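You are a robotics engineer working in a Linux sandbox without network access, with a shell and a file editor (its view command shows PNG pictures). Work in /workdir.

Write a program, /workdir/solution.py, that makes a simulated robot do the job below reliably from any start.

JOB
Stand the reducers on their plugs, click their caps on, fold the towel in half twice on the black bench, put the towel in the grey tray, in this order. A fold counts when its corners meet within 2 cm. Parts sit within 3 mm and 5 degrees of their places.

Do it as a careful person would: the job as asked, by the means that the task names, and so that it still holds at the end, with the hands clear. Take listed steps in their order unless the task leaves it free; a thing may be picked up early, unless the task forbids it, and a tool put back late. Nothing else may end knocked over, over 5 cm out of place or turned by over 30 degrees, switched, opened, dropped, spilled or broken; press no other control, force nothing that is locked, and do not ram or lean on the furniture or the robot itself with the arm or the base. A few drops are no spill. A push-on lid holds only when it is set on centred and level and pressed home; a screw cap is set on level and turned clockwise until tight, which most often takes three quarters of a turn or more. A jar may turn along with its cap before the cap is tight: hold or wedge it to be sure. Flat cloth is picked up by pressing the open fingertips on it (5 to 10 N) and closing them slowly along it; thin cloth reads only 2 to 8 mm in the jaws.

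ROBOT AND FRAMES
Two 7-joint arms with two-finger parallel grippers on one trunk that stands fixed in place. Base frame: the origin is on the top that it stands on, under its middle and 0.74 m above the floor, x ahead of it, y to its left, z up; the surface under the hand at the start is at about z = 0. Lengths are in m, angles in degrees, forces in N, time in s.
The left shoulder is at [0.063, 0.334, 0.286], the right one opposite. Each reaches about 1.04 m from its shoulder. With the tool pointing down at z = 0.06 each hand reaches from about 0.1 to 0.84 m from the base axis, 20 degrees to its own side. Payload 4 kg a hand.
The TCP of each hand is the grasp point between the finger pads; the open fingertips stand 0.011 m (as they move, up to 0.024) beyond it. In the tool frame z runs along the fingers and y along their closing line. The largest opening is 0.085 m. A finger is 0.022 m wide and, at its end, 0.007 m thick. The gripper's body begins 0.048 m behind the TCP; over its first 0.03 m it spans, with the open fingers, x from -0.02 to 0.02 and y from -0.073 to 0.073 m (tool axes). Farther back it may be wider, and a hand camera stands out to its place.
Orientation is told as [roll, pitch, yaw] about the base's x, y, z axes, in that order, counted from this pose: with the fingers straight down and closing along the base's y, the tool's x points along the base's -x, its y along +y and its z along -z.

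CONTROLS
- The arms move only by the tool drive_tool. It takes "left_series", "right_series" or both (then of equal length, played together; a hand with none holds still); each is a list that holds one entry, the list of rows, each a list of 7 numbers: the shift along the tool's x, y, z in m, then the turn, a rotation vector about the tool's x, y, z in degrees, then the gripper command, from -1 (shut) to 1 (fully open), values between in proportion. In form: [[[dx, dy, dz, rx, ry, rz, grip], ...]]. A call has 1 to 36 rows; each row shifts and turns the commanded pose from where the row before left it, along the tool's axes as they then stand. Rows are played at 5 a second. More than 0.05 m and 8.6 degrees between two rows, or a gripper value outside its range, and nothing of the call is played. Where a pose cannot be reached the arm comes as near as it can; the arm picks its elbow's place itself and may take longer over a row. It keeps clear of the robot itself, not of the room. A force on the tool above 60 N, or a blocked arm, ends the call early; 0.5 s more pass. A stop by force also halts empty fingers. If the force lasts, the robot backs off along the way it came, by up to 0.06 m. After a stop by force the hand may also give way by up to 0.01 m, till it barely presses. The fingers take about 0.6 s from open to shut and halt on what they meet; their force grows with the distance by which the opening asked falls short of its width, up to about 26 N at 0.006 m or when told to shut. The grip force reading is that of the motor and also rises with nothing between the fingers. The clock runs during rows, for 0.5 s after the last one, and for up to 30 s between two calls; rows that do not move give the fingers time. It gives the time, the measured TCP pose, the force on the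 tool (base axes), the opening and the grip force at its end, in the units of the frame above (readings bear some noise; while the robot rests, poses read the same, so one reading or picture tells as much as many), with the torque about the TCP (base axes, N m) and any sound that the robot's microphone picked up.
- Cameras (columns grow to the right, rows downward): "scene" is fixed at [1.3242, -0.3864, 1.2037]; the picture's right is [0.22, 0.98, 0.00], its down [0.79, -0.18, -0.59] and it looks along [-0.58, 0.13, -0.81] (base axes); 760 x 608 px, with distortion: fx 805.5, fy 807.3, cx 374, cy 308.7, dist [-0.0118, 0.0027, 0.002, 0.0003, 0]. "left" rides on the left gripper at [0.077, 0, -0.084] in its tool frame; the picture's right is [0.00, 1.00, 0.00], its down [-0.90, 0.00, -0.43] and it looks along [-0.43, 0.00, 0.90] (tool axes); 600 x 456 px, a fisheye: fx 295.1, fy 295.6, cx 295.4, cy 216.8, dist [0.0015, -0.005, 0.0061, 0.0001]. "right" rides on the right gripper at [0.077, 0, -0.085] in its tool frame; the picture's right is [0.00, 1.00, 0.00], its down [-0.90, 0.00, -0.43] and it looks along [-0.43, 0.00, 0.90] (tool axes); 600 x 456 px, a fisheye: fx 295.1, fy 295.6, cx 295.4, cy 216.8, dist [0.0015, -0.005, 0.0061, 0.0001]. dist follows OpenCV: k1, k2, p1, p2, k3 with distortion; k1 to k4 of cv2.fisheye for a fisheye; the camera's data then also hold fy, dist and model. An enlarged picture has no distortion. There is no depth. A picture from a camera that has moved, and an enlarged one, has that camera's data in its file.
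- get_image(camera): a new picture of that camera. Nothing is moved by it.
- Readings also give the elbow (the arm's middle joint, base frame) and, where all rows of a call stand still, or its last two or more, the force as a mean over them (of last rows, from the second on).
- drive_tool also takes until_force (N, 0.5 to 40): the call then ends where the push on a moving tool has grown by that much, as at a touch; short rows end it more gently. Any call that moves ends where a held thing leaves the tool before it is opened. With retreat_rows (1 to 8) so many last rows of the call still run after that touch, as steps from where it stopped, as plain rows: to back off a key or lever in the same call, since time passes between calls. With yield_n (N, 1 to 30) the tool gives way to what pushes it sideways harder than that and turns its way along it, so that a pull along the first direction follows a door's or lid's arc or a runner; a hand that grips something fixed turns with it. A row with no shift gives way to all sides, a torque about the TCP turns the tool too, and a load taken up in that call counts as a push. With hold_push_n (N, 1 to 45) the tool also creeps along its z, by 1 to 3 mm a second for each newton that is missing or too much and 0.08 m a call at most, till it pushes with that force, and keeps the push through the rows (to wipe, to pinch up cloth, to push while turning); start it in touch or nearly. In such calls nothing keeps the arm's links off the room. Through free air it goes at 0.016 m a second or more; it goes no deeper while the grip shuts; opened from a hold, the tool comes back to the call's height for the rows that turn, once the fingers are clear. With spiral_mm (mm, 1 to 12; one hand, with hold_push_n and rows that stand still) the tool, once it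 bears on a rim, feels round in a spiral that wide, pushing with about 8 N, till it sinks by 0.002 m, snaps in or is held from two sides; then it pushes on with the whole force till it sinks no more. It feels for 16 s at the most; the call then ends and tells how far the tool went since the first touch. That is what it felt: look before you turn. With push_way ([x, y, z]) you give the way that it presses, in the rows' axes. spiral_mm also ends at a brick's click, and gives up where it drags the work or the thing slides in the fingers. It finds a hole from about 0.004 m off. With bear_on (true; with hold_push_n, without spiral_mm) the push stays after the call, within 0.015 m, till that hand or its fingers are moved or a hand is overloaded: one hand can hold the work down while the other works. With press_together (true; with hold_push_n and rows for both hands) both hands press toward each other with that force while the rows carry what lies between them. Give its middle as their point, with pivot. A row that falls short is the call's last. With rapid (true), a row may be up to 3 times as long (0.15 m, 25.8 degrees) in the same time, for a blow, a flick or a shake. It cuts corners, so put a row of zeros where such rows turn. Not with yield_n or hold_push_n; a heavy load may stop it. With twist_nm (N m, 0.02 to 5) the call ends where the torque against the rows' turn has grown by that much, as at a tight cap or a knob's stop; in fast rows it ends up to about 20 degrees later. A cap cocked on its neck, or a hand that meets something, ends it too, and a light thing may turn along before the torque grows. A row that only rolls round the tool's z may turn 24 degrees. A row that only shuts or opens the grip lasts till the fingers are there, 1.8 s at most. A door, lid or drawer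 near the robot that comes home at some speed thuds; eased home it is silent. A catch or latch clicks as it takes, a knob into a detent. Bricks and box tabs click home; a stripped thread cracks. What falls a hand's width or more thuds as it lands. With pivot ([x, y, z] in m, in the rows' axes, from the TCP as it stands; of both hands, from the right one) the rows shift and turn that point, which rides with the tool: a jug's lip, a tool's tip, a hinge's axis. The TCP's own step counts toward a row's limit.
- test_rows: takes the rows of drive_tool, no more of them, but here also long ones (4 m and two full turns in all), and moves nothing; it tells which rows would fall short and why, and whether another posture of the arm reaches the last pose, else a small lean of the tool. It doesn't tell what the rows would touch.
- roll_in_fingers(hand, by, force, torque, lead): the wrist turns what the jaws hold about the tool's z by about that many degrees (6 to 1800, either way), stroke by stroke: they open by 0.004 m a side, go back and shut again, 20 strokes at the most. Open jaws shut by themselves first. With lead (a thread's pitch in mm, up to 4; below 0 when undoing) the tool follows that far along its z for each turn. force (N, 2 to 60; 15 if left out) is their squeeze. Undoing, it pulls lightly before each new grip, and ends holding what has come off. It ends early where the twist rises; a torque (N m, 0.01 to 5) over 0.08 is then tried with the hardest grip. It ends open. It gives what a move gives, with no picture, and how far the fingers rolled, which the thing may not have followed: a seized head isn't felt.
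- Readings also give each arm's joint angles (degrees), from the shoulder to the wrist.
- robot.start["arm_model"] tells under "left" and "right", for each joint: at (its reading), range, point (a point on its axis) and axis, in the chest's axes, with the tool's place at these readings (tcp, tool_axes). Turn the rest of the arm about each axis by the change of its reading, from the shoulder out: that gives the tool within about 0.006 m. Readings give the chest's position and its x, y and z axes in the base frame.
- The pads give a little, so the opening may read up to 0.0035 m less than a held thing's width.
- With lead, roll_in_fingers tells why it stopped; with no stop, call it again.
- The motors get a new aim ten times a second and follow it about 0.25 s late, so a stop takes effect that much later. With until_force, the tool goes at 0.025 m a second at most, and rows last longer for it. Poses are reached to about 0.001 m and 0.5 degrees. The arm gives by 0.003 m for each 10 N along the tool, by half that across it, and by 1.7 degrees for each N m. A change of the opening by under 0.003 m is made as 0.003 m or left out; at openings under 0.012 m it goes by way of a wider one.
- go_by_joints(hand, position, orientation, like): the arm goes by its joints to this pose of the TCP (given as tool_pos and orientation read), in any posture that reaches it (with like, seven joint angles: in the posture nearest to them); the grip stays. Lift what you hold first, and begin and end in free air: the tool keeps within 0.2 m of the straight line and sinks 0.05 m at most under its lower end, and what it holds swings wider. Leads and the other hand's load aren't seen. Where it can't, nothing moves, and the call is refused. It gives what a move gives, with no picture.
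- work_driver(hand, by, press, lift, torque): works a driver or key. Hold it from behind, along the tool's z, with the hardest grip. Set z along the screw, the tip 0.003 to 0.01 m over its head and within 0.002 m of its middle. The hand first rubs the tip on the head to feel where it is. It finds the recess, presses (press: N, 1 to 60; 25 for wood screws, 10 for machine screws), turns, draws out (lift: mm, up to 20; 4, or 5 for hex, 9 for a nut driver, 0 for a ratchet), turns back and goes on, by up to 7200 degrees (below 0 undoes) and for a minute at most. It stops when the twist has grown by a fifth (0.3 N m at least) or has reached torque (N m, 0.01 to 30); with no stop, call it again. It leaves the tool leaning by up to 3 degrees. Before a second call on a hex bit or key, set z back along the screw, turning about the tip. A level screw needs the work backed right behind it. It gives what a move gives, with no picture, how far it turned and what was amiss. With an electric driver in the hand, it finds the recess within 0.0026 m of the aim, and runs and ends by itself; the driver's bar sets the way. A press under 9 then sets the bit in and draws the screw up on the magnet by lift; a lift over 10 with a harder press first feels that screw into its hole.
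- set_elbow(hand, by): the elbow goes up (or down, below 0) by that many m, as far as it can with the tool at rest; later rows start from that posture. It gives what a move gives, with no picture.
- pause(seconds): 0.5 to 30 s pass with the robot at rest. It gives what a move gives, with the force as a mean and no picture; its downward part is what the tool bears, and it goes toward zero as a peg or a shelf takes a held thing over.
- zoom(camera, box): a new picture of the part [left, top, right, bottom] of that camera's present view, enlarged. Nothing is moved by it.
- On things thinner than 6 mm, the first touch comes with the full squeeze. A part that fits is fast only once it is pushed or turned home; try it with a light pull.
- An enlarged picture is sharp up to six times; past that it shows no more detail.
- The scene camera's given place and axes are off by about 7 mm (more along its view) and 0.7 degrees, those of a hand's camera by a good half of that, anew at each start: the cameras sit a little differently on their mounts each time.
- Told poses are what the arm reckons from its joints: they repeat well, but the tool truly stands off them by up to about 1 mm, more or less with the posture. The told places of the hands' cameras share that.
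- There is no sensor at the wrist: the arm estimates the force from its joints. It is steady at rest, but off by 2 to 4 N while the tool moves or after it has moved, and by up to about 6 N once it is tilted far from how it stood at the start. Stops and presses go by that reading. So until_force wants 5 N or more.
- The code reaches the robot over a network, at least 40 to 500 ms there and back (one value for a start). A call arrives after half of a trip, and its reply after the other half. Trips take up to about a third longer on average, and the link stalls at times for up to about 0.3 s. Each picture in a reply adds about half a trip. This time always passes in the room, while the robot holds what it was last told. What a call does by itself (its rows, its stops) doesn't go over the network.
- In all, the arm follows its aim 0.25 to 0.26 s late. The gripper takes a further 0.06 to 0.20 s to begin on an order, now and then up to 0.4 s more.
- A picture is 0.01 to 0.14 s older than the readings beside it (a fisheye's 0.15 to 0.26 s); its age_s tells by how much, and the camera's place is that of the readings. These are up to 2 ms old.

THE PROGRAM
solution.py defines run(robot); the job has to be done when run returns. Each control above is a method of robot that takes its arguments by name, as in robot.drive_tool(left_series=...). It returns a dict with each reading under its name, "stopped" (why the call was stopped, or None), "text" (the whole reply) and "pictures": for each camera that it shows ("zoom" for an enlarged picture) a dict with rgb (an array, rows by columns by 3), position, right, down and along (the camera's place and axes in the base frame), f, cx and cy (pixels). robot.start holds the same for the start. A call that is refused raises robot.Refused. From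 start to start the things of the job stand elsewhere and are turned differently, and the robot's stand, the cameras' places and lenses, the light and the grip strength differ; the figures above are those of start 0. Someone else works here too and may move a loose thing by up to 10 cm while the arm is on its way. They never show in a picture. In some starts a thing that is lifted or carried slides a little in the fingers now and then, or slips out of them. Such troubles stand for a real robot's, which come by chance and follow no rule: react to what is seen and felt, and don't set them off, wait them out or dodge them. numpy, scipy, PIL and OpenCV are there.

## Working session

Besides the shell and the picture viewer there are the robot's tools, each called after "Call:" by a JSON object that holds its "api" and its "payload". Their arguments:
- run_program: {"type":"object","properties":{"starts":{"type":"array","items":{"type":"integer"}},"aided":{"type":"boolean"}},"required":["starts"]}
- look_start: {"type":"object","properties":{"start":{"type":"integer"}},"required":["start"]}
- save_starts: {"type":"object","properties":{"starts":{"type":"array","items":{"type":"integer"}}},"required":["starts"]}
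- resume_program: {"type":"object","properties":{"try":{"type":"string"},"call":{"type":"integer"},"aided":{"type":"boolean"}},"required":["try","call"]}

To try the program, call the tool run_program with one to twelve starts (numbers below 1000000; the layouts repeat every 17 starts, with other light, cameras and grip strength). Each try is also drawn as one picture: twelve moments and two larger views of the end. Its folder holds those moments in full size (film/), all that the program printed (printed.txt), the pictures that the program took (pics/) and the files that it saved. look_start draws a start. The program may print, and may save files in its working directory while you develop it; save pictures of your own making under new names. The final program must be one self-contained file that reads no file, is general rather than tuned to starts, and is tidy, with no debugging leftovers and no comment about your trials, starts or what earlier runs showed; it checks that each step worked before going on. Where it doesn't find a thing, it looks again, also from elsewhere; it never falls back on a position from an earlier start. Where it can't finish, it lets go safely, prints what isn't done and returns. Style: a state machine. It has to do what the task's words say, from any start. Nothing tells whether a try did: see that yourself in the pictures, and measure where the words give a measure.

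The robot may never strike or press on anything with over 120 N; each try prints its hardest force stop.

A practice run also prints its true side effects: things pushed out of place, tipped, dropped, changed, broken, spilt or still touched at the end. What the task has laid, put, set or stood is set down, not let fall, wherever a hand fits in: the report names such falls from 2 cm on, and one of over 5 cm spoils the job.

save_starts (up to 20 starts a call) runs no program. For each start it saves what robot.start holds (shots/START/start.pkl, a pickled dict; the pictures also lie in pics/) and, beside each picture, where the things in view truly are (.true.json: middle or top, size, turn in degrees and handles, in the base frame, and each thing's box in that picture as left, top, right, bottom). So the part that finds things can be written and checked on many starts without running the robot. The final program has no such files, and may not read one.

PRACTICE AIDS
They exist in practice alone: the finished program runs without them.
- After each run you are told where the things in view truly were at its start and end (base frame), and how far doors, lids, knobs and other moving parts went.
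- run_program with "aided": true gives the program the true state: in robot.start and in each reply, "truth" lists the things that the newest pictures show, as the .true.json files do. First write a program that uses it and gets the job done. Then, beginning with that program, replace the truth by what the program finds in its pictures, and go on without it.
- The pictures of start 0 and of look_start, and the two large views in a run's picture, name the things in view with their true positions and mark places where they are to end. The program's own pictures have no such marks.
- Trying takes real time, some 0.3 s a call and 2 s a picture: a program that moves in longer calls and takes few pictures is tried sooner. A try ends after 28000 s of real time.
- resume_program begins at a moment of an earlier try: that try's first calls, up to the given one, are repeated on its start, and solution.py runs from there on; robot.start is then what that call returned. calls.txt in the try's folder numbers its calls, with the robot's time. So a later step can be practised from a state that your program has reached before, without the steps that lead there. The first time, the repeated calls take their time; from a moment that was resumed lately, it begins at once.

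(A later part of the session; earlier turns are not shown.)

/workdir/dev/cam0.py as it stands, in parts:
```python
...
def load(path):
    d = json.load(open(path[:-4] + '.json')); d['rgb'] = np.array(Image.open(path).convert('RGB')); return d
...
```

```bash
cd /workdir/dev; cat src/20_things.py
```

```text
# ---------------------------------------------------------------- the rigid things

@dataclass(frozen=True)
class Kind:
    """A round thing. Each outline is a colour measure, its sign outward, and (radius, height) circles."""
    name: str
    size: str
    radius: float
    height: float
    grip_width: float
    grip_height: float
    outlines: tuple
    colour: str = ""


def reducer_kind(size, foot, top, bore, height):
    outlines = (("bright", 0, ((top, height),)), ("bright", 1, ((bore, height),)), ("bright", -1, ((foot, 0.003),)))
    return Kind(f"{size} reducer", size, foot, height, 2 * top, height - 0.016, outlines)


def cap_kind(size, colour, radius):
    outlines = ((colour, -1, ((radius, 0.0), (radius, 0.0115))),)
    return Kind(f"{colour} cap", size, radius, 0.012, 2 * radius, 0.002, outlines, colour)


def plug_kind(size, radius):
    outlines = (("pale", -1, ((radius, 0.0), (radius, 0.0085), (radius - 0.0028, 0.012))),)
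    return Kind(f"{size} plug", size, radius, 0.012, 0.0, 0.0, outlines)


REDUCERS = {"large": reducer_kind("large", 0.0275, 0.0198, 0.0118, 0.045),
            "small": reducer_kind("small", 0.020, 0.0148, 0.0078, 0.040)}
CAPS = {"large": cap_kind("large", "red", 0.023), "small": cap_kind("small", "yellow", 0.0182)}
PLUGS = {"large": plug_kind("large", 0.0195), "small": plug_kind("small", 0.0115)}
PLATE_TOP = 0.012
PLATE_HALF = np.array([0.114, 0.070])
SEATS = [(size, np.array([x, y])) for size, y in (("large", -0.036), ("small", 0.036)) for x in (-0.075, 0.0, 0.075)]
LEAFLET_HALF = np.array([0.21, 0.0965])
LEAFLET_SLOPE = np.array([-0.134, 0.265])
BENCH_PART = ((0.0, -1.1), (1.1, 0.35))


@dataclass
class Part:
    kind: Kind
    place: np.ndarray
    score: float = 0.0


def on_bench(pose, local):
    """Plane points of a thing that stands at [x, y, yaw], in the base frame."""
    pose, local = np.asarray(pose, float), np.asarray(local, float)
    ahead = heading(pose[..., 2])
    return pose[..., :2] + local[..., :1] * ahead + local[..., 1:2] * across(ahead)


def in_frame(pose, places):
    """Base-frame places in the frame of a thing that stands at [x, y, yaw]."""
    offset, ahead = np.asarray(places, float)[..., :2] - pose[:2], heading(pose[2])
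    return np.stack([offset @ ahead, offset @ across(ahead)], -1)


def kind_edges(view, kind, foot, reach, axes=np.eye(3), outlines=None):
    """The edges of a round thing whose foot is about at this place."""
    found = []
    for measure, sign, circles in outlines or kind.outlines:
        points, normals = round_outline(view, circles, foot, axes)
        if kind in REDUCERS.values() and circles[0][1] < kind.height / 2:
            eye = (view.place - foot) @ axes
            hidden = np.zeros(len(points), bool)
            for radius, height in ((kind.grip_width / 2, kind.height), (0.8 * kind.radius, 0.016)):
                crossing = points + (eye - points) * (height - points[:, 2:]) / (eye[2] - points[:, 2:])
                hidden |= norm(crossing[:, :2]) < radius + 0.002
            points, normals = points[~hidden], normals[~hidden]
        if len(points):
            found.append(find_edges(view, measure, sign, points, foot + points @ axes.T, normals, reach))
    return found


def measure_upright(view, kind, place, level=0.0, doubt=0.004):
    """The exact place of an upright round thing that stands near this one, and how well it fits."""
    fit = 0.0
    for reach in (max(doubt / view.pixel_size(at_height(place, level)), 2.5), 2.5, 2.0):
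        edges = kind_edges(view, kind, at_height(place, level), reach)
        place, fit = fit_edges(edges, lambda xy, points: points + at_height(xy, level), place, [0.01, 0.01])
    return place, fit


def upright_score(view, plan, kind, level=0.0):
    """For each cell, how much the picture looks as if such a thing stood there."""
    blur = max(0.6, 0.4 * plan.step / view.pixel_size(at_height(plan.places.mean((0, 1)), 0.0)))
    scores = []
    for measure, sign, circles in kind.outlines:
        radius, height = np.mean(circles, 0)
        image, valid = plan.lay(view, level + height, cv2.GaussianBlur(view.colours[measure], (0, 0), blur), view.clear)
        scores.append(np.maximum(plan.ring_match(image, valid, radius, sign, 0.02), 0.0))
    return np.prod(scores, 0) ** (1 / len(scores))


def find_parts(view, kinds, plan):
    """The upright reducers and caps of these kinds that the picture shows on the bench."""
    found = []
    for kind in kinds:
        for score, place in plan.peaks(upright_score(view, plan, kind), 0.4, 0.015)[:8]:
            if kind.colour:
                inside = view.read(view.colours[kind.colour], view.project(at_height(place + 0.6 * kind.radius * ring(8), 0.008)))
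                if np.median(inside) < 0.12:
                    continue
            place, fit = measure_upright(view, kind, place, doubt=0.003)
            if score * fit > 0.4:
                found.append(Part(kind, place, score * fit))
    kept = []
    for part in sorted(found, key=lambda p: -p.score):
        if all(norm(part.place - other.place) > 0.03 for other in kept):
            kept.append(part)
    return kept


def seat_place(plate, index):
    return on_bench(plate, SEATS[index][1])


def find_plate(view):
    """[x, y, yaw] of the blue plate, from its six plugs, or None."""
    plan = Plan(*BENCH_PART, 0.002)
    matches = {size: cv2.GaussianBlur(upright_score(view, plan, kind, PLATE_TOP), (0, 0), 1.0) for size, kind in PLUGS.items()}
    blue = plan.lay(view, PLATE_TOP, view.colours["blue"])[0]
    between = np.array([(x, y) for x in (-0.04, 0.04) for y in (-0.05, 0.0, 0.05)])
    best, plate = 0.25, None
    for _, middle in plan.peaks(matches["large"], 0.2, 0.02)[:30]:
        yaws = np.arange(0.0, 360.0, 1.5)
        poses = np.c_[middle - SEATS[1][1][1] * across(heading(yaws)), yaws]
        score = np.mean([plan.read(matches[size], on_bench(poses, local)) for size, local in SEATS], 0)
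        score *= np.mean(plan.read(blue, on_bench(poses[:, None], between)) > 0.08, 1)
        if score.max() > best:
            best, plate = score.max(), poses[score.argmax()]
    return plate


def plug_edges(view, plate, reach, seats=range(len(SEATS))):
    """The edges of the bare plugs, with their model points in the plate's frame."""
    axes = Rotation.from_euler("z", plate[2], degrees=True).as_matrix()
    found = []
    for index in seats:
        size, local = SEATS[index]
        edges = kind_edges(view, PLUGS[size], at_height(seat_place(plate, index), PLATE_TOP), reach, axes)[0]
        edges.points = edges.points + at_height(local, PLATE_TOP)
        found.append(edges)
    return found


def on_plate(plate, points):
    return at_height(on_bench(plate, points), points[:, 2])


def measure_plate(view, plate, seats=range(len(SEATS))):
    fit = 0.0
    for reach in (5.0, 3.0, 2.0):
        plate, fit = fit_edges(plug_edges(view, plate, reach, seats), on_plate, plate, [0.01, 0.01, 2.0])
    return plate, fit


def calibrate_on_plate(views, plates):
    """The error of a hand camera's mount, the plate's pose and the fit, from views of the plugs from several sides."""
    spread = np.array([0.004] * 3 + [0.008] * 3 + [0.01, 0.01, 1.0])
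    guess, steps = np.r_[np.zeros(6), plates[-1]], np.zeros(9)

    def misses(steps):
        values = guess + steps * spread
        for view in views:
            view.mount(values[:6])
        return np.concatenate([e.misses(on_plate(values[6:], e.points)) for e in edges] + [3 * steps])

    for reach in (7.0, 3.0, 2.0):
        edges = [e for view, plate in zip(views, plates) for e in plug_edges(view, plate, reach)]
        steps = least_squares(misses, steps, loss="soft_l1", f_scale=0.6).x
        fit = np.sum(np.abs(misses(steps)) < 1.2) / sum(e.sought for e in edges)
        values = guess + steps * spread
        plates = [values[6:]] * len(views)
    return values[:6], values[6:], fit


def calibrate_on_parts(view, seen, known):
    """The error of a camera's mount, from where its picture shows things whose places are known."""
    def middles(parts):
        return np.array([at_height(p.place, 0.7 * p.kind.height) for p in parts])

    offsets = [k.place - s.place for s in seen for k in known if s.kind == k.kind and norm(k.place - s.place) < 0.07]
    if len(offsets) < 3:
        return None
    shift = max(offsets, key=lambda o: sum(norm(o - other) < 0.012 for other in offsets))
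    pairs = [(s, k) for s in seen for k in known if s.kind == k.kind and norm(k.place - s.place - shift) < 0.02]
    if len(pairs) < 3:
        return None
    pixels = view.project(middles([s for s, _ in pairs]))
    points = middles([k for _, k in pairs])
    spread = np.array([0.004] * 3 + [0.008] * 3) * (1 if view.fisheye else 2)
    steps = least_squares(lambda s: np.r_[(view.mount(s * spread).project(points) - pixels).ravel(), 0.5 * s],
                          np.zeros(6), loss="soft_l1", f_scale=0.7).x
    return steps * spread


def measure_held(view, kind, foot):
    """Where the foot of a held part is, by how much the part has swung about the closing line, and the fit."""
    axes = view.tool[1]

    def swung(angle):
        return Rotation.from_rotvec(axes[:, 1] * angle, degrees=True).as_matrix()

    def placed(values, points):
        return foot + kind.height * UP + values[:3] + (points - kind.height * UP) @ swung(values[3]).T

    values, fit = np.zeros(4), 0.0
    for reach in (9.0, 5.0, 3.0, 2.0):
        edges = kind_edges(view, kind, placed(values, np.zeros(3)), reach, swung(values[3]))
        values, fit = fit_edges(edges, placed, values, [0.004, 0.004, 0.001 if kind.colour else 0.004, 0.3 if kind.colour else 4.0])
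    return placed(values, np.zeros(3)), values[3], fit


def leaflet_points(leaflet, along, up):
    """Points of the leaflet's face, by their distance along its foot and their share of its height."""
    local = np.stack([along, -LEAFLET_HALF[1] - LEAFLET_SLOPE[0] * up], -1)
    places = on_bench(leaflet, local)
    return at_height(places, LEAFLET_SLOPE[1] * up)


def find_leaflet(view):
    """[x, y, yaw] of the standing leaflet, from its light sheet and its dark blue panel, and how well it fits."""
    bench = np.percentile(view.colours["bright"][view.clear > 0], 25)
    paper = np.clip((view.colours["bright"] - bench - 0.15) / 0.25, 0, 1) * (np.abs(view.colours["pale"]) < 0.2)
    panel = np.clip(view.colours["blue"] / 0.15, 0, 1)
    spots = np.clip(np.maximum(view.colours["red"], view.colours["yellow"]) / 0.2, 0, 1)
    marks = [(paper, grid(np.linspace(-0.195, 0.195, 9), [0.035, 0.5]), 1.0),
             (paper, grid([-0.2, -0.1, 0.04, 0.2], [0.1, 0.25, 0.4]), 1.0),
             (paper, grid(np.linspace(-0.195, 0.195, 9), [-0.04]), -1.0),
             (panel, grid([0.062, 0.102, 0.146, 0.187], [0.1, 0.21, 0.355]), 1.5),
             (spots, grid([0.081, 0.124, 0.167], [0.14, 0.29]), 1.0)]

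    def score(poses, blur):
        total = 0.0
        for image, where, weight in marks:
            where = where.reshape(-1, 2)
            pixels = view.project(leaflet_points(poses[:, None], where[:, 0], where[:, 1]))
            total = total + weight * view.read(cv2.GaussianBlur(image.astype(np.float32), (0, 0), blur), pixels).mean(1)
        return total

    poses = grid(np.arange(-0.2, 0.8, 0.016), np.arange(-1.0, 0.0, 0.016), np.arange(30.0, 200.0, 6.0)).reshape(-1, 3)
    first = view.read(cv2.GaussianBlur(panel, (0, 0), 5), view.project(leaflet_points(poses, np.array(0.124), np.array(0.22))))
    poses = poses[first > 0.15]
    if not len(poses):
        return None, 0.0
    near = grid(*[np.linspace(-0.012, 0.012, 7)] * 2, np.linspace(-4, 4, 7)).reshape(-1, 3)
    poses = (poses[np.argsort(-score(poses, 3.0))[:12], None] + near).reshape(-1, 3)
    scores = score(poses, 1.0)
    return poses[scores.argmax()], float(scores.max())
```

```bash
cd /workdir/dev; cat src/30_body.py
```

```text
# ---------------------------------------------------------------- the robot

class Body:
    """The robot's arms, grippers and cameras."""

    def __init__(self, robot):
        self.robot = robot
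        self.reading = robot.start
        self.opening = {hand: OPEN for hand in HANDS}
        self.mounts = {camera: np.zeros(6) for camera in ("scene",) + HANDS}
        self.shoulder, self.wrist_sense = {}, {}
        for hand in HANDS:
            model = robot.start["arm_model"][hand]
            points = np.array(model["point"])
            self.shoulder[hand] = points[1] + robot.start["chest position"]
            self.wrist_sense[hand] = np.sign(np.dot(model["axis"][6], np.array(model["tool_axes"])[2]))
            self.upper_arm, self.forearm = norm(points[3] - points[1]), norm(points[5] - points[3])
            self.hand_length = norm(points[5] - model["tcp"])

    def place(self, hand):
        return np.array(self.reading[f"{hand}_tool_pos"], float)

    def axes(self, hand):
        return Rotation.from_euler("xyz", self.reading[f"{hand}_orientation"], degrees=True).as_matrix() @ TOOL_DOWN

    def width(self, hand):
        return self.reading[f"{hand}_width"]

    def force(self, hand):
        return np.array(self.reading[f"{hand}_force"], float)

    def pose(self, hand):
        """The measured pose; its yaw counts whole turns as the last joint does."""
        pose = np.r_[self.place(hand), tool_angles(self.axes(hand))]
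        wound = self.middle_yaw(hand, pose) - self.wrist_sense[hand] * self.reading[f"{hand}_joint angles"][6]
        pose[3] = wound + wrap(pose[3] - wound)
        return pose

    def middle_yaw(self, hand, place):
        """The yaw at which the last joint is in the middle of its range."""
        return bearing(np.asarray(place)[..., :2] - self.shoulder[hand][:2]) + 180.0

    def arm(self, hand, poses):
        """Wrist and elbow for these poses, and the room in metres that is left to the arm's limits."""
        along = tool_axes(poses)[..., 2]
        wrist = poses[..., :3] - self.hand_length * along
        span = wrist - self.shoulder[hand]
        length = np.clip(norm(span), 0.15, self.upper_arm + self.forearm - 1e-4)
        ahead = (length ** 2 + self.upper_arm ** 2 - self.forearm ** 2) / (2 * length)
        aside = unit(UP - unit(span) * unit(span)[..., 2:])
        elbow = self.shoulder[hand] + unit(span) * ahead[..., None] + aside * np.sqrt(self.upper_arm ** 2 - ahead ** 2)[..., None]
        bend = np.degrees(np.arccos(np.clip(np.sum(unit(wrist - elbow) * along, -1), -1, 1)))
        wound = np.abs(poses[..., 3] - self.middle_yaw(hand, poses))
        limits = [self.upper_arm + self.forearm - 0.012 - norm(span), norm(span) - 0.255, norm(span[..., :2]) - 0.15,
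                  (112 - bend) * 0.003, (bend - 12) * 0.003, (150 - wound) * 0.002]
        return wrist, elbow, np.min(limits, 0)

    def view(self, camera, picture=None):
        """A new picture of that camera, or one that was taken with the present readings."""
        picture = picture or self.robot.get_image(camera=camera)["pictures"][camera]
        tool = (self.place(camera), self.axes(camera), self.width(camera)) if camera in HANDS else None
        return View(picture, camera, tool).mount(self.mounts[camera])

    def rows(self, tracks, openings):
        rows = []
        for before, after, opening in zip(tracks[:-1], tracks[1:], openings):
            axes = tool_axes(before)
            turn = Rotation.from_matrix(axes.T @ tool_axes(after)).as_rotvec(degrees=True)
            grip = np.clip(2 * opening / OPEN - 1, -1, 1)
            rows.append([float(v) for v in (*((after[:3] - before[:3]) @ axes), *turn, grip)])
        return rows

    def move(self, paths, speed=0.2, openings=None, rest=1, least=1, **options):
        """Drive each hand through its poses, leg by leg and together, then stand still for some rows.

        Openings are reached gradually over the first leg. Returns why the call was stopped, if it was.
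        """
        paths = {hand: np.atleast_2d(np.array(path, float)) for hand, path in paths.items()}
        tracks = {hand: [self.pose(hand)] for hand in paths}
        grips = {hand: [] for hand in paths}
        for leg in range(len(next(iter(paths.values())))):
            steps = {hand: paths[hand][leg] - tracks[hand][-1] for hand in paths}
            count = max(max(norm(step[:3]) / (0.2 * speed), norm(step[3:]) / 8.0) for step in steps.values())
            count = max(int(np.ceil(count - 1e-6)), least)
            for hand, step in steps.items():
                wanted = (openings or {}).get(hand, self.opening[hand])
                tracks[hand] += list(tracks[hand][-1] + np.outer(np.arange(1, count + 1) / count, step))
                grips[hand] += list(np.linspace(self.opening[hand], wanted, count + 1)[1:])
                self.opening[hand] = wanted
        rows = {hand: self.rows(track + track[-1:] * rest, grips[hand] + grips[hand][-1:] * rest) for hand, track in tracks.items()}
        return self.play(rows, **options)

    def play(self, rows, **options):
        for first in range(0, len(next(iter(rows.values()))), 36):
            self.reading = self.robot.drive_tool(**{f"{hand}_series": [part[first:first + 36]] for hand, part in rows.items()}, **options)
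            if self.reading["stopped"]:
                break
        return self.reading["stopped"]

    def stay(self, hands, rows=1, **options):
        return self.move({hand: self.pose(hand) for hand in hands}, rest=rows - 1, **options)

    def grip(self, openings, rows=1, **options):
        """Bring the fingers to these openings over so many rows, with the hands at rest."""
        return self.move({hand: self.pose(hand) for hand in openings}, openings=openings, least=rows, **options)

    def settle(self, hand, pose):
        """Go to a pose close by, and take out what the arm falls short of it."""
        for _ in range(3):
            miss = pose - self.pose(hand)
            if norm(miss[:2]) < 0.0004 and abs(miss[2]) < 0.001 and norm(miss[3:]) < 0.5:
                break
            self.move({hand: pose}, speed=0.08)

    def lift(self, hand, by, speed=0.12):
        return self.move({hand: shifted(self.pose(hand), [0, 0, by])}, speed=speed)

    def lower(self, hand, z, force, speed=0.02):
        """Go straight down to this height; True if the hand met something on the way."""
        return bool(self.move({hand: raised(self.pose(hand), z)}, speed=speed, until_force=force))

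    def elbow_up(self, hand):
        short = self.arm(hand, self.pose(hand))[1][2] - self.reading[f"{hand}_elbow"][2]
        if short > 0.025:
            self.reading = self.robot.set_elbow(hand=hand, by=float(short))


def hand_balls(width):
    """Balls [x, y, z, radius], in the tool's frame, that cover a hand at this opening."""
    gap, tip = width / 2, tip_reach(width)
    finger = [(-0.007, gap + 0.004, tip - 0.005, 0.005), (0.007, gap + 0.004, tip - 0.005, 0.005),
              (-0.005, gap + 0.007, tip - 0.022, 0.009), (0.005, gap + 0.007, tip - 0.022, 0.009),
              (0.0, gap + 0.016, tip - 0.046, 0.017), (0.0, gap / 2 + 0.034, -0.068, 0.021)]
    trunk = [(0.0, 0.0, z, 0.046) for z in (-0.1, -0.15, -0.2, -0.25, -0.31)]
    fittings = [(0.086, 0.0, -0.097, 0.026), (0.056, 0.0, -0.115, 0.02), (0.055, 0.0, -0.19, 0.045), (-0.045, 0.0, -0.105, 0.03)]
    return np.array(finger + [(x, -y, z, r) for x, y, z, r in finger] + trunk + fittings)


class Room:
    """What the hands have to keep clear of, and the choice of poses and ways among it."""

    def __init__(self, body):
        self.body = body
        self.leaflet = None
        self.posts = np.zeros((0, 4))

    def balls(self, hand, poses, width):
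        """Middles and radii of balls over the hand, then over the arm, and the room to the arm's limits."""
        local = hand_balls(width)
        middles = poses[..., None, :3] + np.einsum("...ij,kj->...ki", tool_axes(poses), local[:, :3])
        wrist, elbow, room = self.body.arm(hand, poses)
        shares = np.linspace(0.2, 1.0, 5)[:, None]
        shoulder = self.body.shoulder[hand]
        limbs = [wrist[..., None, :] + shares * (elbow - wrist)[..., None, :], shoulder + shares * (elbow - shoulder)[..., None, :]]
        return np.concatenate([middles] + limbs, -2), np.r_[local[:, 3], np.full(10, 0.05)], room

    def gaps(self, hand, poses, width, posts=None, other=None):
        """For each pose, the least gap between the arm and things, and the room to the arm's limits.

        Posts are upright cylinders [x, y, radius, top]; other is the pose of the other hand.
        """
        poses = np.asarray(poses, float)
        middles, radii, room = self.balls(hand, poses, width)
        own = [(*self.body.shoulder[h][:2], 0.06, 0.36) for h in HANDS] + [(0.0, 0.0, 0.06, 0.16), (-0.01, 0.0, 0.035, 1.0)]
        posts = np.concatenate([self.posts if posts is None else np.reshape(posts, (-1, 4)), own])
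        near = middles[..., :-10, None, :]
        beside = np.maximum(norm(near[..., :2] - posts[:, :2]) - posts[:, 2], 0.0)
        gap = (np.hypot(beside, np.maximum(near[..., 2] - posts[:, 3], 0.0)).min(-1) - radii[:-10]).min(-1)
        gap = np.minimum(gap, (middles[..., 4:, 2] - radii[4:])[..., radii[4:] > 0.015].min(-1))
        if self.leaflet is not None:
            gap = np.minimum(gap, (self._to_leaflet(middles) - radii).min(-1) - 0.008)
        fellow = HANDS[1 - HANDS.index(hand)]
        others, other_radii, _ = self.balls(fellow, self.body.pose(fellow) if other is None else np.asarray(other), self.body.opening[fellow])
        apart = norm(middles[..., :, None, :] - others[..., None, :, :]) - radii[:, None] - other_radii
        return np.minimum(gap, apart.min((-1, -2)) - 0.01), room

    def _to_leaflet(self, points):
        local = in_frame(self.leaflet, points)
        depth, height = local[..., 1] + LEAFLET_HALF[1], points[..., 2]
        slope = unit(LEAFLET_SLOPE)
        front = height * -slope[0] - depth * slope[1]
        over = -depth * slope[0] + height * slope[1] - norm(LEAFLET_SLOPE)
        section = np.where((front > 0) & (over > 0), np.hypot(front, over),
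                           np.max([front, height - LEAFLET_SLOPE[1], depth - 2 * LEAFLET_HALF[1]], 0))
        return np.hypot(np.maximum(section, 0.0), np.maximum(np.abs(local[..., 0]) - LEAFLET_HALF[0], 0.0))

    def in_sight(self, view, place):
        """Whether the camera sees this place of the bench, and not the leaflet in front of it."""
        return self.leaflet is None or self._to_leaflet(np.linspace(at_height(place, 0.02), view.place, 80)).min() > 0.004

    def strain(self, hand, poses, width, posts=None, other=None, rise=0.06):
        """How awkward it is to work at each pose and to rise from it; 100 and more where it can't be done."""
        poses = np.asarray(poses, float)
        gap, room = np.minimum(self.gaps(hand, poses, width, posts, other),
                               self.gaps(hand, shifted(poses, [0, 0, rise]), width, posts, other))
        wound = np.abs(poses[..., 3] - self.body.middle_yaw(hand, poses))
        return (600 * np.maximum(0.014 - gap, 0) + 30 * np.maximum(0.04 - gap, 0) + 60 * np.maximum(0.025 - room, 0)
                + (wound / 110) ** 2 + 100 * (gap < 0.001) + (room < 0) * (100 - 1000 * room))

    def way(self, hand, goal, height, width):
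        """Poses that lead from where the hand is to the goal: up, across and down."""
        start = self.body.pose(hand)
        aside = across(unit(goal[:2] - start[:2]))
        best = None
        for extra, bow in sorted(itertools.product((0.0, 0.05, 0.12, 0.24), (0.0, -0.08, 0.08, -0.18, 0.18)), key=lambda c: c[0] + abs(c[1])):
            first, last = (raised(pose, max(pose[2], height + extra)) for pose in (start, goal))
            path = [first, shifted((first + last) / 2, bow * aside), last, goal]
            legs = np.concatenate([np.linspace(a, b, 8) for a, b in zip(path[:2], path[1:3])])
            gap, room = self.gaps(hand, legs, width)
            slack = min(gap.min() - min(0.02, gap[0], gap[-1]), room.min() - min(0.0, room[0]))
            if best is None or slack > best[0]:
                best = slack, path
            if slack > -0.001:
                break
        return [pose for before, pose in zip([start] + best[1], best[1]) if norm(pose - before) > 0.002] or [goal]

    def travel(self, hand, goal, height, opening=None, speed=0.24):
        """Take the hand to the goal, crossing at this height at least."""
        body = self.body
        opening = body.opening[hand] if opening is None else opening
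        for _ in range(3):
            path = self.way(hand, goal, height, max(opening, body.width(hand)))
            stopped = body.move({hand: path}, speed=speed, openings={hand: opening}, rest=2)
            miss = body.pose(hand) - goal
            if norm(miss[:3]) < 0.006 and norm(miss[3:]) < 3.0:
                return
            if stopped and "left the tool" in stopped:
                raise Trouble("the load has left the fingers")
            body.elbow_up(hand)
        raise Trouble(f"the {hand} hand doesn't get to its place")
```

```bash
cd /workdir/dev; cat src/40_fit.py exp_fit.py lib.py tile.py
```

```text
# ---------------------------------------------------------------- reducers and caps

CARRY_HEIGHT = 0.122
FINGER_PLAY = 0.024


class Fitter:
    """Finds the reducers and caps and fits them on the plate."""

    def __init__(self, body, room):
        self.body, self.room = body, room
        self.hand = "right"
        self.plate = None
        self.loose = []
        self.stood, self.capped = set(), set()
        self.held = None

    def posts(self, but=None, seat=None):
        """The things on the bench as upright cylinders, without one loose part or one seat."""
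        posts = []
        for part in self.loose:
            if part is not but:
                posts += [(*part.place, part.kind.radius, 0.012), (*part.place, max(part.kind.grip_width / 2, 0.8 * part.kind.radius), part.kind.height)]
        for index, (size, _) in enumerate(SEATS):
            top = PLATE_TOP + (REDUCERS[size].height + 0.003 if index in self.stood else PLUGS[size].height)
            if index != seat:
                posts.append((*seat_place(self.plate, index), CAPS[size].radius, top))
        rim = grid(np.linspace(-0.104, 0.104, 15), [-0.06, 0.06]).reshape(-1, 2).tolist() + grid([-0.104, 0.104], np.linspace(-0.045, 0.045, 7)).reshape(-1, 2).tolist()
        return np.array(posts + [(*place, 0.011, PLATE_TOP) for place in on_bench(self.plate, rim)])

    def off_plate(self, place):
        return np.any(np.abs(in_frame(self.plate, place)) > PLATE_HALF + 0.008)

    def note(self, view, middle, half=0.3):
        """Bring the list of loose parts up to date with a picture."""
        def plain(place):
            """Whether a part that stood here could not be missed in the picture."""
            around = at_height(place + 0.03 * ring(8), 0.0)
            return (view.fisheye and norm(place - view.place[:2]) < 0.8 * view.place[2] and np.all(np.abs(place - middle[:2]) < half - 0.04)
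                    and view.shows(around).all() and view.shows(around + 0.045 * UP).all())

        seen = find_parts(view, [*REDUCERS.values(), *CAPS.values()], Plan.around(middle, half, 0.0015))
        seen = [p for p in seen if self.off_plate(p.place) and self.room.in_sight(view, p.place)]
        if view.camera == "scene":
            seen = [p for p in seen if all(norm(old.place - p.place) > 0.03 for old in self.loose)]
        kept = [old for old in self.loose if not plain(old.place) and all(norm(old.place - p.place) > 0.03 for p in seen)]
        self.loose = seen + kept
        self.room.posts = self.posts()
        return seen

    def look_pose(self, target, height, turn=0.0):
        """An easy pose, about this much turned from the wrist's middle, whose camera looks at the target."""
        hand = self.hand
        yaws = self.body.middle_yaw(hand, target) + turn + np.arange(-45.0, 46.0, 15.0)
        options = grid(yaws, np.arange(-30.0, 41.0, 10.0), [0.0, 0.04, 0.08]).reshape(-1, 3)
        poses = np.c_[np.tile(at_height(target, height), (len(options), 1)), options[:, :2], np.zeros(len(options))]
        poses[:, :2] -= heading(options[:, 0] + 180) * (0.1 * height - 0.03) + unit(target[:2] - self.body.shoulder[hand][:2]) * options[:, 2:]
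        strain = self.room.strain(hand, poses, OPEN, rise=0.0) + np.abs(options[:, 1]) / 10 + 20 * options[:, 2] + np.abs(options[:, 0] - yaws[3]) / 20
        return poses[strain.argmin()]

    def look(self, target, height, turn=0.0):
        self.room.travel(self.hand, self.look_pose(target, height, turn), height, OPEN)
        return self.body.view(self.hand)

    def calibrate(self):
        """Measure the plate from several sides, which also tells how the hand's camera is mounted."""
        views, plates = [], []
        for height, turn in ((0.26, 0), (0.13, -85), (0.11, 0), (0.13, 85)):
            view = self.look(self.plate[:2], height, turn)
            plate = find_plate(view)
            if plate is not None:
                self.plate = measure_plate(view, plate)[0]
                views.append(view)
                plates.append(self.plate)
        if len(views) < 3:
            raise Trouble("the plate isn't seen from enough sides")
        self.body.mounts[self.hand], self.plate, fit = calibrate_on_plate(views, plates)
        dbg('calibration', len(views), fit, self.body.mounts[self.hand] * 1e3)
        if fit < 0.6:
            raise Trouble("the views of the plate don't agree")
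        return views

    def level_of(self, kind):
        """The height at which the foot of such a part comes to rest on its seat."""
        return PLATE_TOP + (REDUCERS[kind.size].height - 0.010 if kind.colour else 0.0)

    def grip_poses(self, kind, foot, lean):
        """Poses, one for each yaw, at which the fingers hold a part whose foot is here."""
        yaws = self.body.middle_yaw(self.hand, foot) + np.arange(-135.0, 136.0, 7.5)
        poses = np.c_[np.tile(foot, (len(yaws), 1)), yaws, np.full(len(yaws), lean), np.zeros(len(yaws))]
        along = tool_axes(poses)[..., 2]
        tilt = np.radians(abs(lean))
        tips = foot + UP * (kind.grip_height + (0.011 * np.sin(tilt) if kind.colour else 0.004 * np.sin(tilt)))
        pinched = tips[2] + 0.5 * (kind.height - kind.grip_height) * (1 if kind.colour else 1.6)
        back = (pinched - tips[2]) / np.cos(tilt)
        poses[:, :3] = at_height(foot, pinched) - along * (tip_reach(kind.grip_width) - back)
        return poses

    def choose(self, part, seat):
        """The poses at which to take the part and to fit it; they share their lean."""
        kind, width = part.kind, part.kind.grip_width + FINGER_PLAY
        best = None
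        for lean in (0, 6, -6, 12, -12, 18, -18, 24, -24, 30, -30, 36, 42, 48):
            if best and best[0] < abs(lean) / 3:
                break
            takes = self.grip_poses(kind, at_height(part.place, 0.0), lean)
            fits = self.grip_poses(kind, at_height(seat_place(self.plate, seat), self.level_of(kind)), lean)
            strain = (self.room.strain(self.hand, takes, width, self.posts(but=part), rise=0.09)[:, None]
                      + self.room.strain(self.hand, fits, width - 0.008, self.posts(but=part, seat=seat))
                      + np.abs(takes[:, None, 3] - fits[:, 3]) / 150 + abs(lean) / 3)
            take, fit = np.unravel_index(strain.argmin(), strain.shape)
            if best is None or strain.min() < best[0]:
                best = strain.min(), takes[take], fits[fit]
        return best

    def pick(self, kind, seat):
        """Take a loose part of this kind; returns the pose at which it is to be fitted."""
        body, hand = self.body, self.hand
        options = [(*self.choose(part, seat), part) for part in self.loose if part.kind == kind]
        strain, take, fit, part = min(options, key=lambda o: o[0] + 3 * norm(o[3].place - self.plate[:2]))
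        if strain >= 100:
            raise Trouble(f"there is no way to take a {kind.name}")
        above = raised(take, max(take[2] + 0.06, 0.09))
        self.room.travel(hand, above, CARRY_HEIGHT, kind.grip_width + FINGER_PLAY)
        for pose in (above, shifted(take, [0, 0, kind.height - kind.grip_height + 0.012])):
            body.settle(hand, pose)
            view = body.view(hand)
            if pose is above:
                self.note(view, part.place, 0.2)
            place, match = measure_upright(view, kind, part.place, doubt=0.006)
            dbg('look', kind.name, place, (place - part.place) * 1e3, match, take, strain)
            if match < 0.55 or norm(place - part.place) > 0.012:
                self.loose = [p for p in self.loose if norm(p.place - part.place) > 0.005]
                self.room.travel(hand, raised(take, 0.16), 0.16)
                self.note(body.view(hand), part.place)
                raise Trouble(f"the {kind.name} is no longer where it was")
            take = shifted(take, place - part.place)
            part = Part(kind, place)
        body.settle(hand, raised(take, body.place(hand)[2]))
        if body.lower(hand, take[2], 12.0, speed=0.025) and body.place(hand)[2] > take[2] + 0.003:
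            body.lift(hand, 0.06)
            raise Trouble(f"the fingers met something beside the {kind.name}")
        body.settle(hand, take)
        body.grip({hand: kind.grip_width - 0.012}, rows=3, rest=2)
        self.loose = [p for p in self.loose if norm(p.place - part.place) > 0.02]
        self.room.posts = self.posts()
        self.held = kind, (at_height(part.place, 0.0) - body.place(hand)) @ body.axes(hand)
        if not self.holding():
            self.let_go()
            raise Trouble(f"the fingers missed the {kind.name}")
        return fit

    def holding(self):
        return self.held is not None and abs(self.body.width(self.hand) - self.held[0].grip_width + 0.001) < 0.005

    def let_go(self):
        kind, self.held = self.held[0], None
        self.body.grip({self.hand: kind.grip_width + FINGER_PLAY - 0.008}, rows=2)
        self.body.lift(self.hand, 0.045)

    def foot(self):
        return self.body.place(self.hand) + self.body.axes(self.hand) @ self.held[1]

    def aim(self, seat, fit, gap):
        """Bring the held part over its seat, by a picture that shows both."""
        body, hand, kind = self.body, self.hand, self.held[0]
        view = body.view(hand)
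        foot, swing, match = measure_held(view, kind, self.foot())
        dbg('held', (foot - self.foot()) @ body.axes(hand) * 1e3, (foot - body.place(hand)) @ body.axes(hand) * 1e3, swing, match, body.width(hand) * 1e3)
        if not self.holding():
            raise Trouble(f"the {kind.name} has slipped out")
        if match > 0.5:
            self.held = kind, (foot - body.place(hand)) @ body.axes(hand)
        goal = seat_place(self.plate, seat)
        pose = fit.copy()
        pose[:3] = at_height(goal, self.level_of(kind) + gap) - tool_axes(pose) @ self.held[1]
        body.settle(hand, pose)

    def stand(self, seat, fit):
        body, hand, kind = self.body, self.hand, self.held[0]
        self.room.travel(hand, raised(fit, max(fit[2] + 0.035, 0.1)), CARRY_HEIGHT, speed=0.2)
        self.aim(seat, fit, 0.016)
        seated = body.place(hand)[2] - self.foot()[2] + PLATE_TOP
        body.lower(hand, seated - 0.004, 9.0, speed=0.015)
        dbg('stand', (body.place(hand)[2] - seated) * 1e3, (self.foot()[:2] - seat_place(self.plate, seat)) * 1e3, body.force(hand))
        self.let_go()
        self.stood.add(seat)
        self.room.posts = self.posts()

    def cap(self, seat, fit):
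        body, hand, kind = self.body, self.hand, self.held[0]
        self.room.travel(hand, raised(fit, max(fit[2] + 0.035, 0.1)), CARRY_HEIGHT, speed=0.2)
        self.aim(seat, fit, 0.014)
        seated = body.place(hand)[2] - self.foot()[2] + self.level_of(kind)
        def say(what):
            dbg(what, round((body.place(hand)[2] - seated) * 1e3, 1), np.round((self.foot()[:2] - seat_place(self.plate, seat)) * 1e3, 1), body.force(hand), body.width(hand), {k: v for k, v in body.reading.items() if not k.startswith(('left', 'right', 'chest', 'truth', 'pictures', 'text'))})
        body.lower(hand, seated - 0.004, 7.0, speed=0.015)
        say('touch')
        for f in (10, 20, 30):
            body.stay([hand], 5, hold_push_n=f, push_way=[float(v) for v in -body.axes(hand)[2]])
            say(f)
        body.lift(hand, 0.011)
        say('unload')
        self.let_go()
        self.capped.add(seat)


def run(robot):
    import time
    t0 = time.time()
    body = Body(robot); room = Room(body); fitter = Fitter(body, room)
    first = {c: body.view(c, robot.start["pictures"][c]) for c in ("scene",) + HANDS}
    fitter.plate = find_plate(first["scene"])
    room.leaflet, _ = find_leaflet(first["scene"])
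    park = np.array([0.36, 0.36, 0.33, 150, 0, 0])
    body.move({'left': park, 'right': raised(body.pose('right'), 0.34)}, speed=0.24)
    views = fitter.calibrate()
    dbg('mount', np.round(body.mounts['right'], 4), fitter.plate, time.time() - t0)
    lf, sc = find_leaflet(views[0]); dbg(room.leaflet, lf, sc)
    if sc > 3: room.leaflet = lf
    fitter.note(views[0], fitter.plate, 0.5)
    fitter.note(fitter.look(on_bench(fitter.plate, [-0.28, 0.12]), 0.26), fitter.plate, 0.6)
    kinds = [*REDUCERS.values(), *CAPS.values()]
    for c in ('scene', 'left'):
        m = calibrate_on_parts(first[c], find_parts(first[c], kinds, Plan(*BENCH_PART, 0.0015)), fitter.loose)
        dbg(c, m * 1e3 if m is not None else None)
        if m is not None: body.mounts[c] = m
    fitter.note(first['scene'].mount(body.mounts['scene']), fitter.plate, 0.6)
    dbg(len(fitter.loose), [(p.kind.name, np.round(p.place, 3)) for p in fitter.loose])
    for kinds, step in ((REDUCERS, fitter.stand), (CAPS, fitter.cap)):
        for seat, (size, _) in enumerate(SEATS):
            for attempt in range(3):
                try:
                    fit = fitter.pick(kinds[size], seat)
                    step(seat, fit)
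                    break
                except Trouble as e:
                    dbg('TROUBLE', e)
            dbg(body.reading['time'], round(time.time() - t0), body.reading['right_joint angles'])
    fitter.look(fitter.plate[:2], 0.15)
import glob,os,pickle,json,time,sys
from PIL import Image
for _f in sorted(glob.glob('/workdir/dev/src/*.py')): exec(compile(open(_f).read(),_f,'exec'))
def start(n): return pickle.load(open(f'/workdir/shots/{n}/start.pkl','rb'))
def truth(n):
    T=[]
    for c in ('scene','right','left'):
        for t in json.load(open(f'/workdir/shots/{n}/pics/000_{c}.true.json'))['things']:
            if not any(u['name']==t['name'] and u.get('centre')==t.get('centre') for u in T): T.append(t)
    return T
def sview(s,c):
    tool=None if c=='scene' else (np.array(s[c+'_tool_pos']),Rotation.from_euler('xyz',s[c+'_orientation'],degrees=True).as_matrix()@TOOL_DOWN,s[c+'_width'])
    return View(s['pictures'][c],c,tool)
def loadpic(path):
    d = json.load(open(path[:-4] + '.json')); d['rgb'] = np.array(Image.open(path).convert('RGB')); return d
CAMAX=np.array([[0,1,0],[-.903,0,-.43],[-.43,0,.903]])
def fview(path,width=0.085,mount=None):
    p=loadpic(path); c=path[:-4].split('_')[-1]; tool=None
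    if c in HANDS:
        M=np.array([p['right'],p['down'],p['along']]); R=M.T@CAMAX; tool=(np.array(p['position'])-R@[.077,0,-.0845],R,width)
    v=View(p,c,tool)
    return v.mount(mount) if mount is not None else v
def sheet(ims,cols,out='/workdir/view/t.png',scale=1):
    ims=[np.dstack([i]*3) if i.ndim==2 else i for i in ims]
    h=max(i.shape[0] for i in ims); w=max(i.shape[1] for i in ims); rows=(len(ims)+cols-1)//cols
    W=np.zeros((rows*h,cols*w,3),np.uint8)
    for k,i in enumerate(ims): W[k//cols*h:k//cols*h+i.shape[0],k%cols*w:k%cols*w+i.shape[1]]=np.clip(i,0,255)
    if scale!=1: W=cv2.resize(W,None,fx=scale,fy=scale,interpolation=cv2.INTER_AREA)
    Image.fromarray(W).save(out)
import sys
from PIL import Image, ImageDraw
def tile(files,out,cols=3,w=500):
    ims=[Image.open(f).convert('RGB') for f in files]
    ims=[i.resize((w,int(i.height*w/i.width)),Image.LANCZOS) for i in ims]
    h=max(i.height for i in ims); rows=(len(ims)+cols-1)//cols
    W=Image.new('RGB',(cols*w,rows*h))
    for k,i in enumerate(ims):
        W.paste(i,((k%cols)*w,(k//cols)*h)); ImageDraw.Draw(W).text(((k%cols)*w+3,(k//cols)*h+2),files[k].split('/')[-1][:-4],fill=(255,255,0))
    W.save(out)
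if __name__=='__main__':
    tile(sys.argv[3:],'/workdir/view/t.png',int(sys.argv[1]),int(sys.argv[2]))
```

```bash
cd /workdir; cat dev/base.py; cat runs/004_start1/printed.txt | head -50; ls runs/004_start1 runs/004_start1/pics; python3 -c "
import json
for t in json.load(open('shots/1/pics/000_scene.true.json'))['things']:
    if 'tow' in t['name'] or 'tray' in t['name'] or 'cloth' in t['name'] or 'bench' in t['name']: print(t)
"; tail -5 runs/008_start1/calls.txt
```

```text
import numpy as np, cv2, pickle, time, json
from scipy.spatial.transform import Rotation as Rot
R0 = np.diag([-1.0, 1.0, -1.0])
A = np.array
def rot_of(rpy): return Rot.from_euler('xyz', rpy, degrees=True).as_matrix() @ R0
def down(yaw): return rot_of([0, 0, yaw])
class Bot:
    def __init__(s, robot):
        s.r = robot; s.last = robot.start
        s.grip = {h: (1.0 if s.last[h+'_width']>0.08 else -1.0 if s.last[h+'_width']<0.012 else s.last[h+'_width']/0.0425-1) for h in ('left','right')}
    def pose(s, h): return np.array(s.last[h + '_tool_pos']), rot_of(s.last[h + '_orientation'])
    def go(s, ways, step=0.04, ang=8.0, **kw):
        """ways: list of dicts hand->(p,R,grip), optional 'n'"""
        hands = [h for h in ('left','right') if any(h in w for w in ways)]
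        cur = {h: s.pose(h) for h in hands}; rows = {h: [] for h in hands}
        for w in ways:
            n = w.get('n', 1); seg = {}
            for h in hands:
                p, R = cur[h]; t = tuple(w.get(h, ())) + (None,) * 3
                p1 = p if t[0] is None else np.array(t[0], float); R1 = R if t[1] is None else t[1]
                rv = Rot.from_matrix(R.T @ R1).as_rotvec(degrees=True)
                seg[h] = (p1 - p, rv, s.grip[h], s.grip[h] if t[2] is None else t[2]); s.grip[h] = seg[h][3]
                n = max(n, int(np.ceil(max(np.linalg.norm(p1 - p) / step, np.linalg.norm(rv) / ang))))
            for h in hands:
                p, R = cur[h]; d, rv, g0, g1 = seg[h]
                for i in range(n):
                    g = g0 + (g1 - g0) * (i + 1) / n if w.get('slow') else g1
                    rows[h].append([*map(float, R.T @ d / n), *map(float, rv / n), float(g)])
                    R = R @ Rot.from_rotvec(rv / n, degrees=True).as_matrix()
                cur[h] = (p + d, R)
        t = time.time()
        for i in range(0, len(rows[hands[0]]), 36):
            s.last = s.r.drive_tool(**{h + '_series': [rows[h][i:i + 36]] for h in hands}, **kw)
            if s.last['stopped']: break
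        for h in hands: s.show(h, time.time() - t)
        return s.last
    def show(s, h, dt=0):
        L = s.last
        print(L['time'], '(%.1f)'%dt, h[0], L[h + '_tool_pos'], L[h + '_orientation'], 'F', L[h + '_force'], 'w', L[h + '_width'], L[h + '_grip_force'], 'j7', L[h+'_joint angles'][6], L['stopped'] or '', {k:v for k,v in L.items() if not k.startswith(('left','right','chest','truth','pictures','text','time','stopped'))} or '')
    def towel(s, r=None):
        r = r or s.r.get_image(camera='scene')
        t = [x for x in r['truth'] if x['name'] == 'towel'][0]
        print('towel', t.get('own_corners'), t.get('lies_open'), t.get('top_z'), {k:v for k,v in t.items() if k not in ('name','own_corners','lies_open','top_z','corners','box')})
        return t
towel [[0.456, -0.217, 0.001], [0.369, -0.261, 0.001], [0.374, -0.218, 0.033], [0.412, -0.032, 0.001]] 0.22 0.094 {'centre': [0.381, -0.154, 0.027]}
2.9 (1.6) l [0.4499, 0.15, 0.35] [0.0, 0.0, 0.0] F [0.4, -1.4, -0.6] w 0.0853 0.1 j7 150.7  
2.9 (1.6) r [0.3803, -0.154, 0.1995] [-0.1, 0.0, 0.0] F [0.1, 2.4, 0.8] w 0.0853 0.1 j7 -162.3  
5.4 (1.2) r [0.4445, -0.2069, 0.08] [-0.1, -0.1, 60.0] F [-0.5, 0.9, 1.0] w 0.0385 0.1 j7 -94.0  
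6.5 (1.7) r [0.4448, -0.2067, 0.0358] [-0.1, -0.1, 59.8] F [-0.8, 0.4, 2.2] w 0.0385 0.1 j7 -88.8  
7.8 (2.6) r [0.4453, -0.2077, 0.0291] [0.0, -0.1, 59.9] F [-0.8, -0.6, 3.3] w 0.0385 0.0 j7 -87.8 stopped in row 4 (right hand): the force on the tool changed by as much as was asked; the commanded pose now lies on the row's line, as far along as the tool got 
11.6 (7.9) r [0.4454, -0.2069, 0.0293] [0.1, 0.0, 60.1] F [-2.4, 0.6, 5.6] w 0.0 23.1 j7 -88.0  
13.3 (4.3) r [0.4743, -0.2587, 0.0482] [0.0, 0.0, 60.1] F [-2.4, 1.5, 0.5] w 0.0 23.1 j7 -84.1  
towel [[0.479, -0.247, 0.002], [0.397, -0.304, 0.001], [0.356, -0.217, 0.003], [0.399, -0.034, 0.001]] 0.29 0.068 {'centre': [0.394, -0.163, 0.02]}
16.6 (3.2) l [0.4093, -0.0455, 0.0812] [0.0, 0.2, 0.0] F [0.1, 1.6, -1.3] w 0.0385 0.0 j7 122.1  
17.7 (2.2) l [0.4081, -0.0472, 0.0341] [0.0, 0.2, 0.0] F [0.1, -0.1, 0.2] w 0.0385 0.0 j7 120.5  
19.2 (3.3) l [0.4086, -0.0468, 0.0256] [-0.1, 0.2, 0.0] F [-0.6, 0.7, 1.5] w 0.0385 0.5 j7 120.3 stopped in row 5 (left hand): the force on the tool changed by as much as was asked; the commanded pose now lies on the row's line, as far along as the tool got 
28.5 (29.6) l [0.4093, -0.0495, 0.0303] [-0.4, -0.2, -0.2] F [0.5, -1.6, 9.3] w 0.0032 28.9 j7 120.1  
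32.3 (9.7) l [0.4501, -0.0299, 0.3935] [0.2, 0.1, -0.1] F [0.2, -1.4, -1.3] w 0.0032 28.7 j7 131.3  
32.3 (9.7) r [0.449, -0.2609, 0.4008] [0.2, -0.3, 0.0] F [0.5, 0.6, 0.3] w 0.0 23.3 j7 -158.7  
towel [[0.514, -0.008, 0.059], [0.403, -0.037, 0.001], [0.454, -0.056, 0.172], [0.463, -0.03, 0.334]] 0.13 0.39 {'centre': [0.46, -0.038, 0.189]}
34.1 (2.7) l [0.4506, -0.0104, 0.3986] [0.1, 0.1, -0.1] F [1.2, 1.2, -0.7] w 0.0032 29.3 j7 132.8  
34.1 (2.7) r [0.4505, -0.2796, 0.4001] [-0.2, 0.1, 0.0] F [0.7, 1.0, 0.9] w 0.0 23.4 j7 -156.5  
towel [[0.525, -0.01, 0.062], [0.416, 0.0, 0.001], [0.457, -0.034, 0.178], [0.463, -0.009, 0.339]] 0.14 0.395 {'centre': [0.46, -0.018, 0.194]}
towel [[0.527, 0.003, 0.064], [0.416, 0.0, 0.001], [0.458, -0.033, 0.178], [0.463, -0.009, 0.339]] 0.13 0.395 {'centre': [0.461, -0.017, 0.194]}
runs/004_start1:
calls.txt
film
film.png
pics
printed.txt
solution.py

runs/004_start1/pics:
000_left.json
000_left.png
000_right.json
000_right.png
000_scene.json
000_scene.png
002_right.json
002_right.png
003_zoom.json
003_zoom.png
006_right.json
006_right.png
011_right.json
011_right.png
013_scene.json
013_scene.png
015_left.json
015_left.png
021_left.json
021_left.png
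023_scene.json
023_scene.png
024_left.json
024_left.png
026_scene.json
026_scene.png
028_scene.json
028_scene.png
{'name': 'towel', 'centre': [0.381, -0.154, 0.027], 'corners': [[0.369, -0.261, 0.001], [0.456, -0.217, 0.001], [0.422, -0.028, 0.015], [0.322, -0.093, 0.034]], 'top_z': 0.094, 'own_corners': [[0.456, -0.217, 0.001], [0.369, -0.261, 0.001], [0.374, -0.218, 0.033], [0.412, -0.032, 0.001]], 'lies_open': 0.22, 'box': [338, 231, 464, 297]}
{'name': 'black bench', 'top': [0.376, -0.26, 0.0], 'size': [1.48, 0.716], 'yaw': 135.0}
{'name': 'towel tray', 'top': [0.229, 0.1, 0.004], 'size': [0.239, 0.239], 'yaw': 139.0}
259 361.5 s drive_tool
260 363.7 s drive_tool
261 364.9 s drive_tool
262 367.1 s drive_tool
263 367.2 s get_image
```

```bash
cd /workdir; python3 dev/tile.py 3 600 shots/{0,1,2,3,5,7}/pics/000_scene.png
```

```text
(no output)
```

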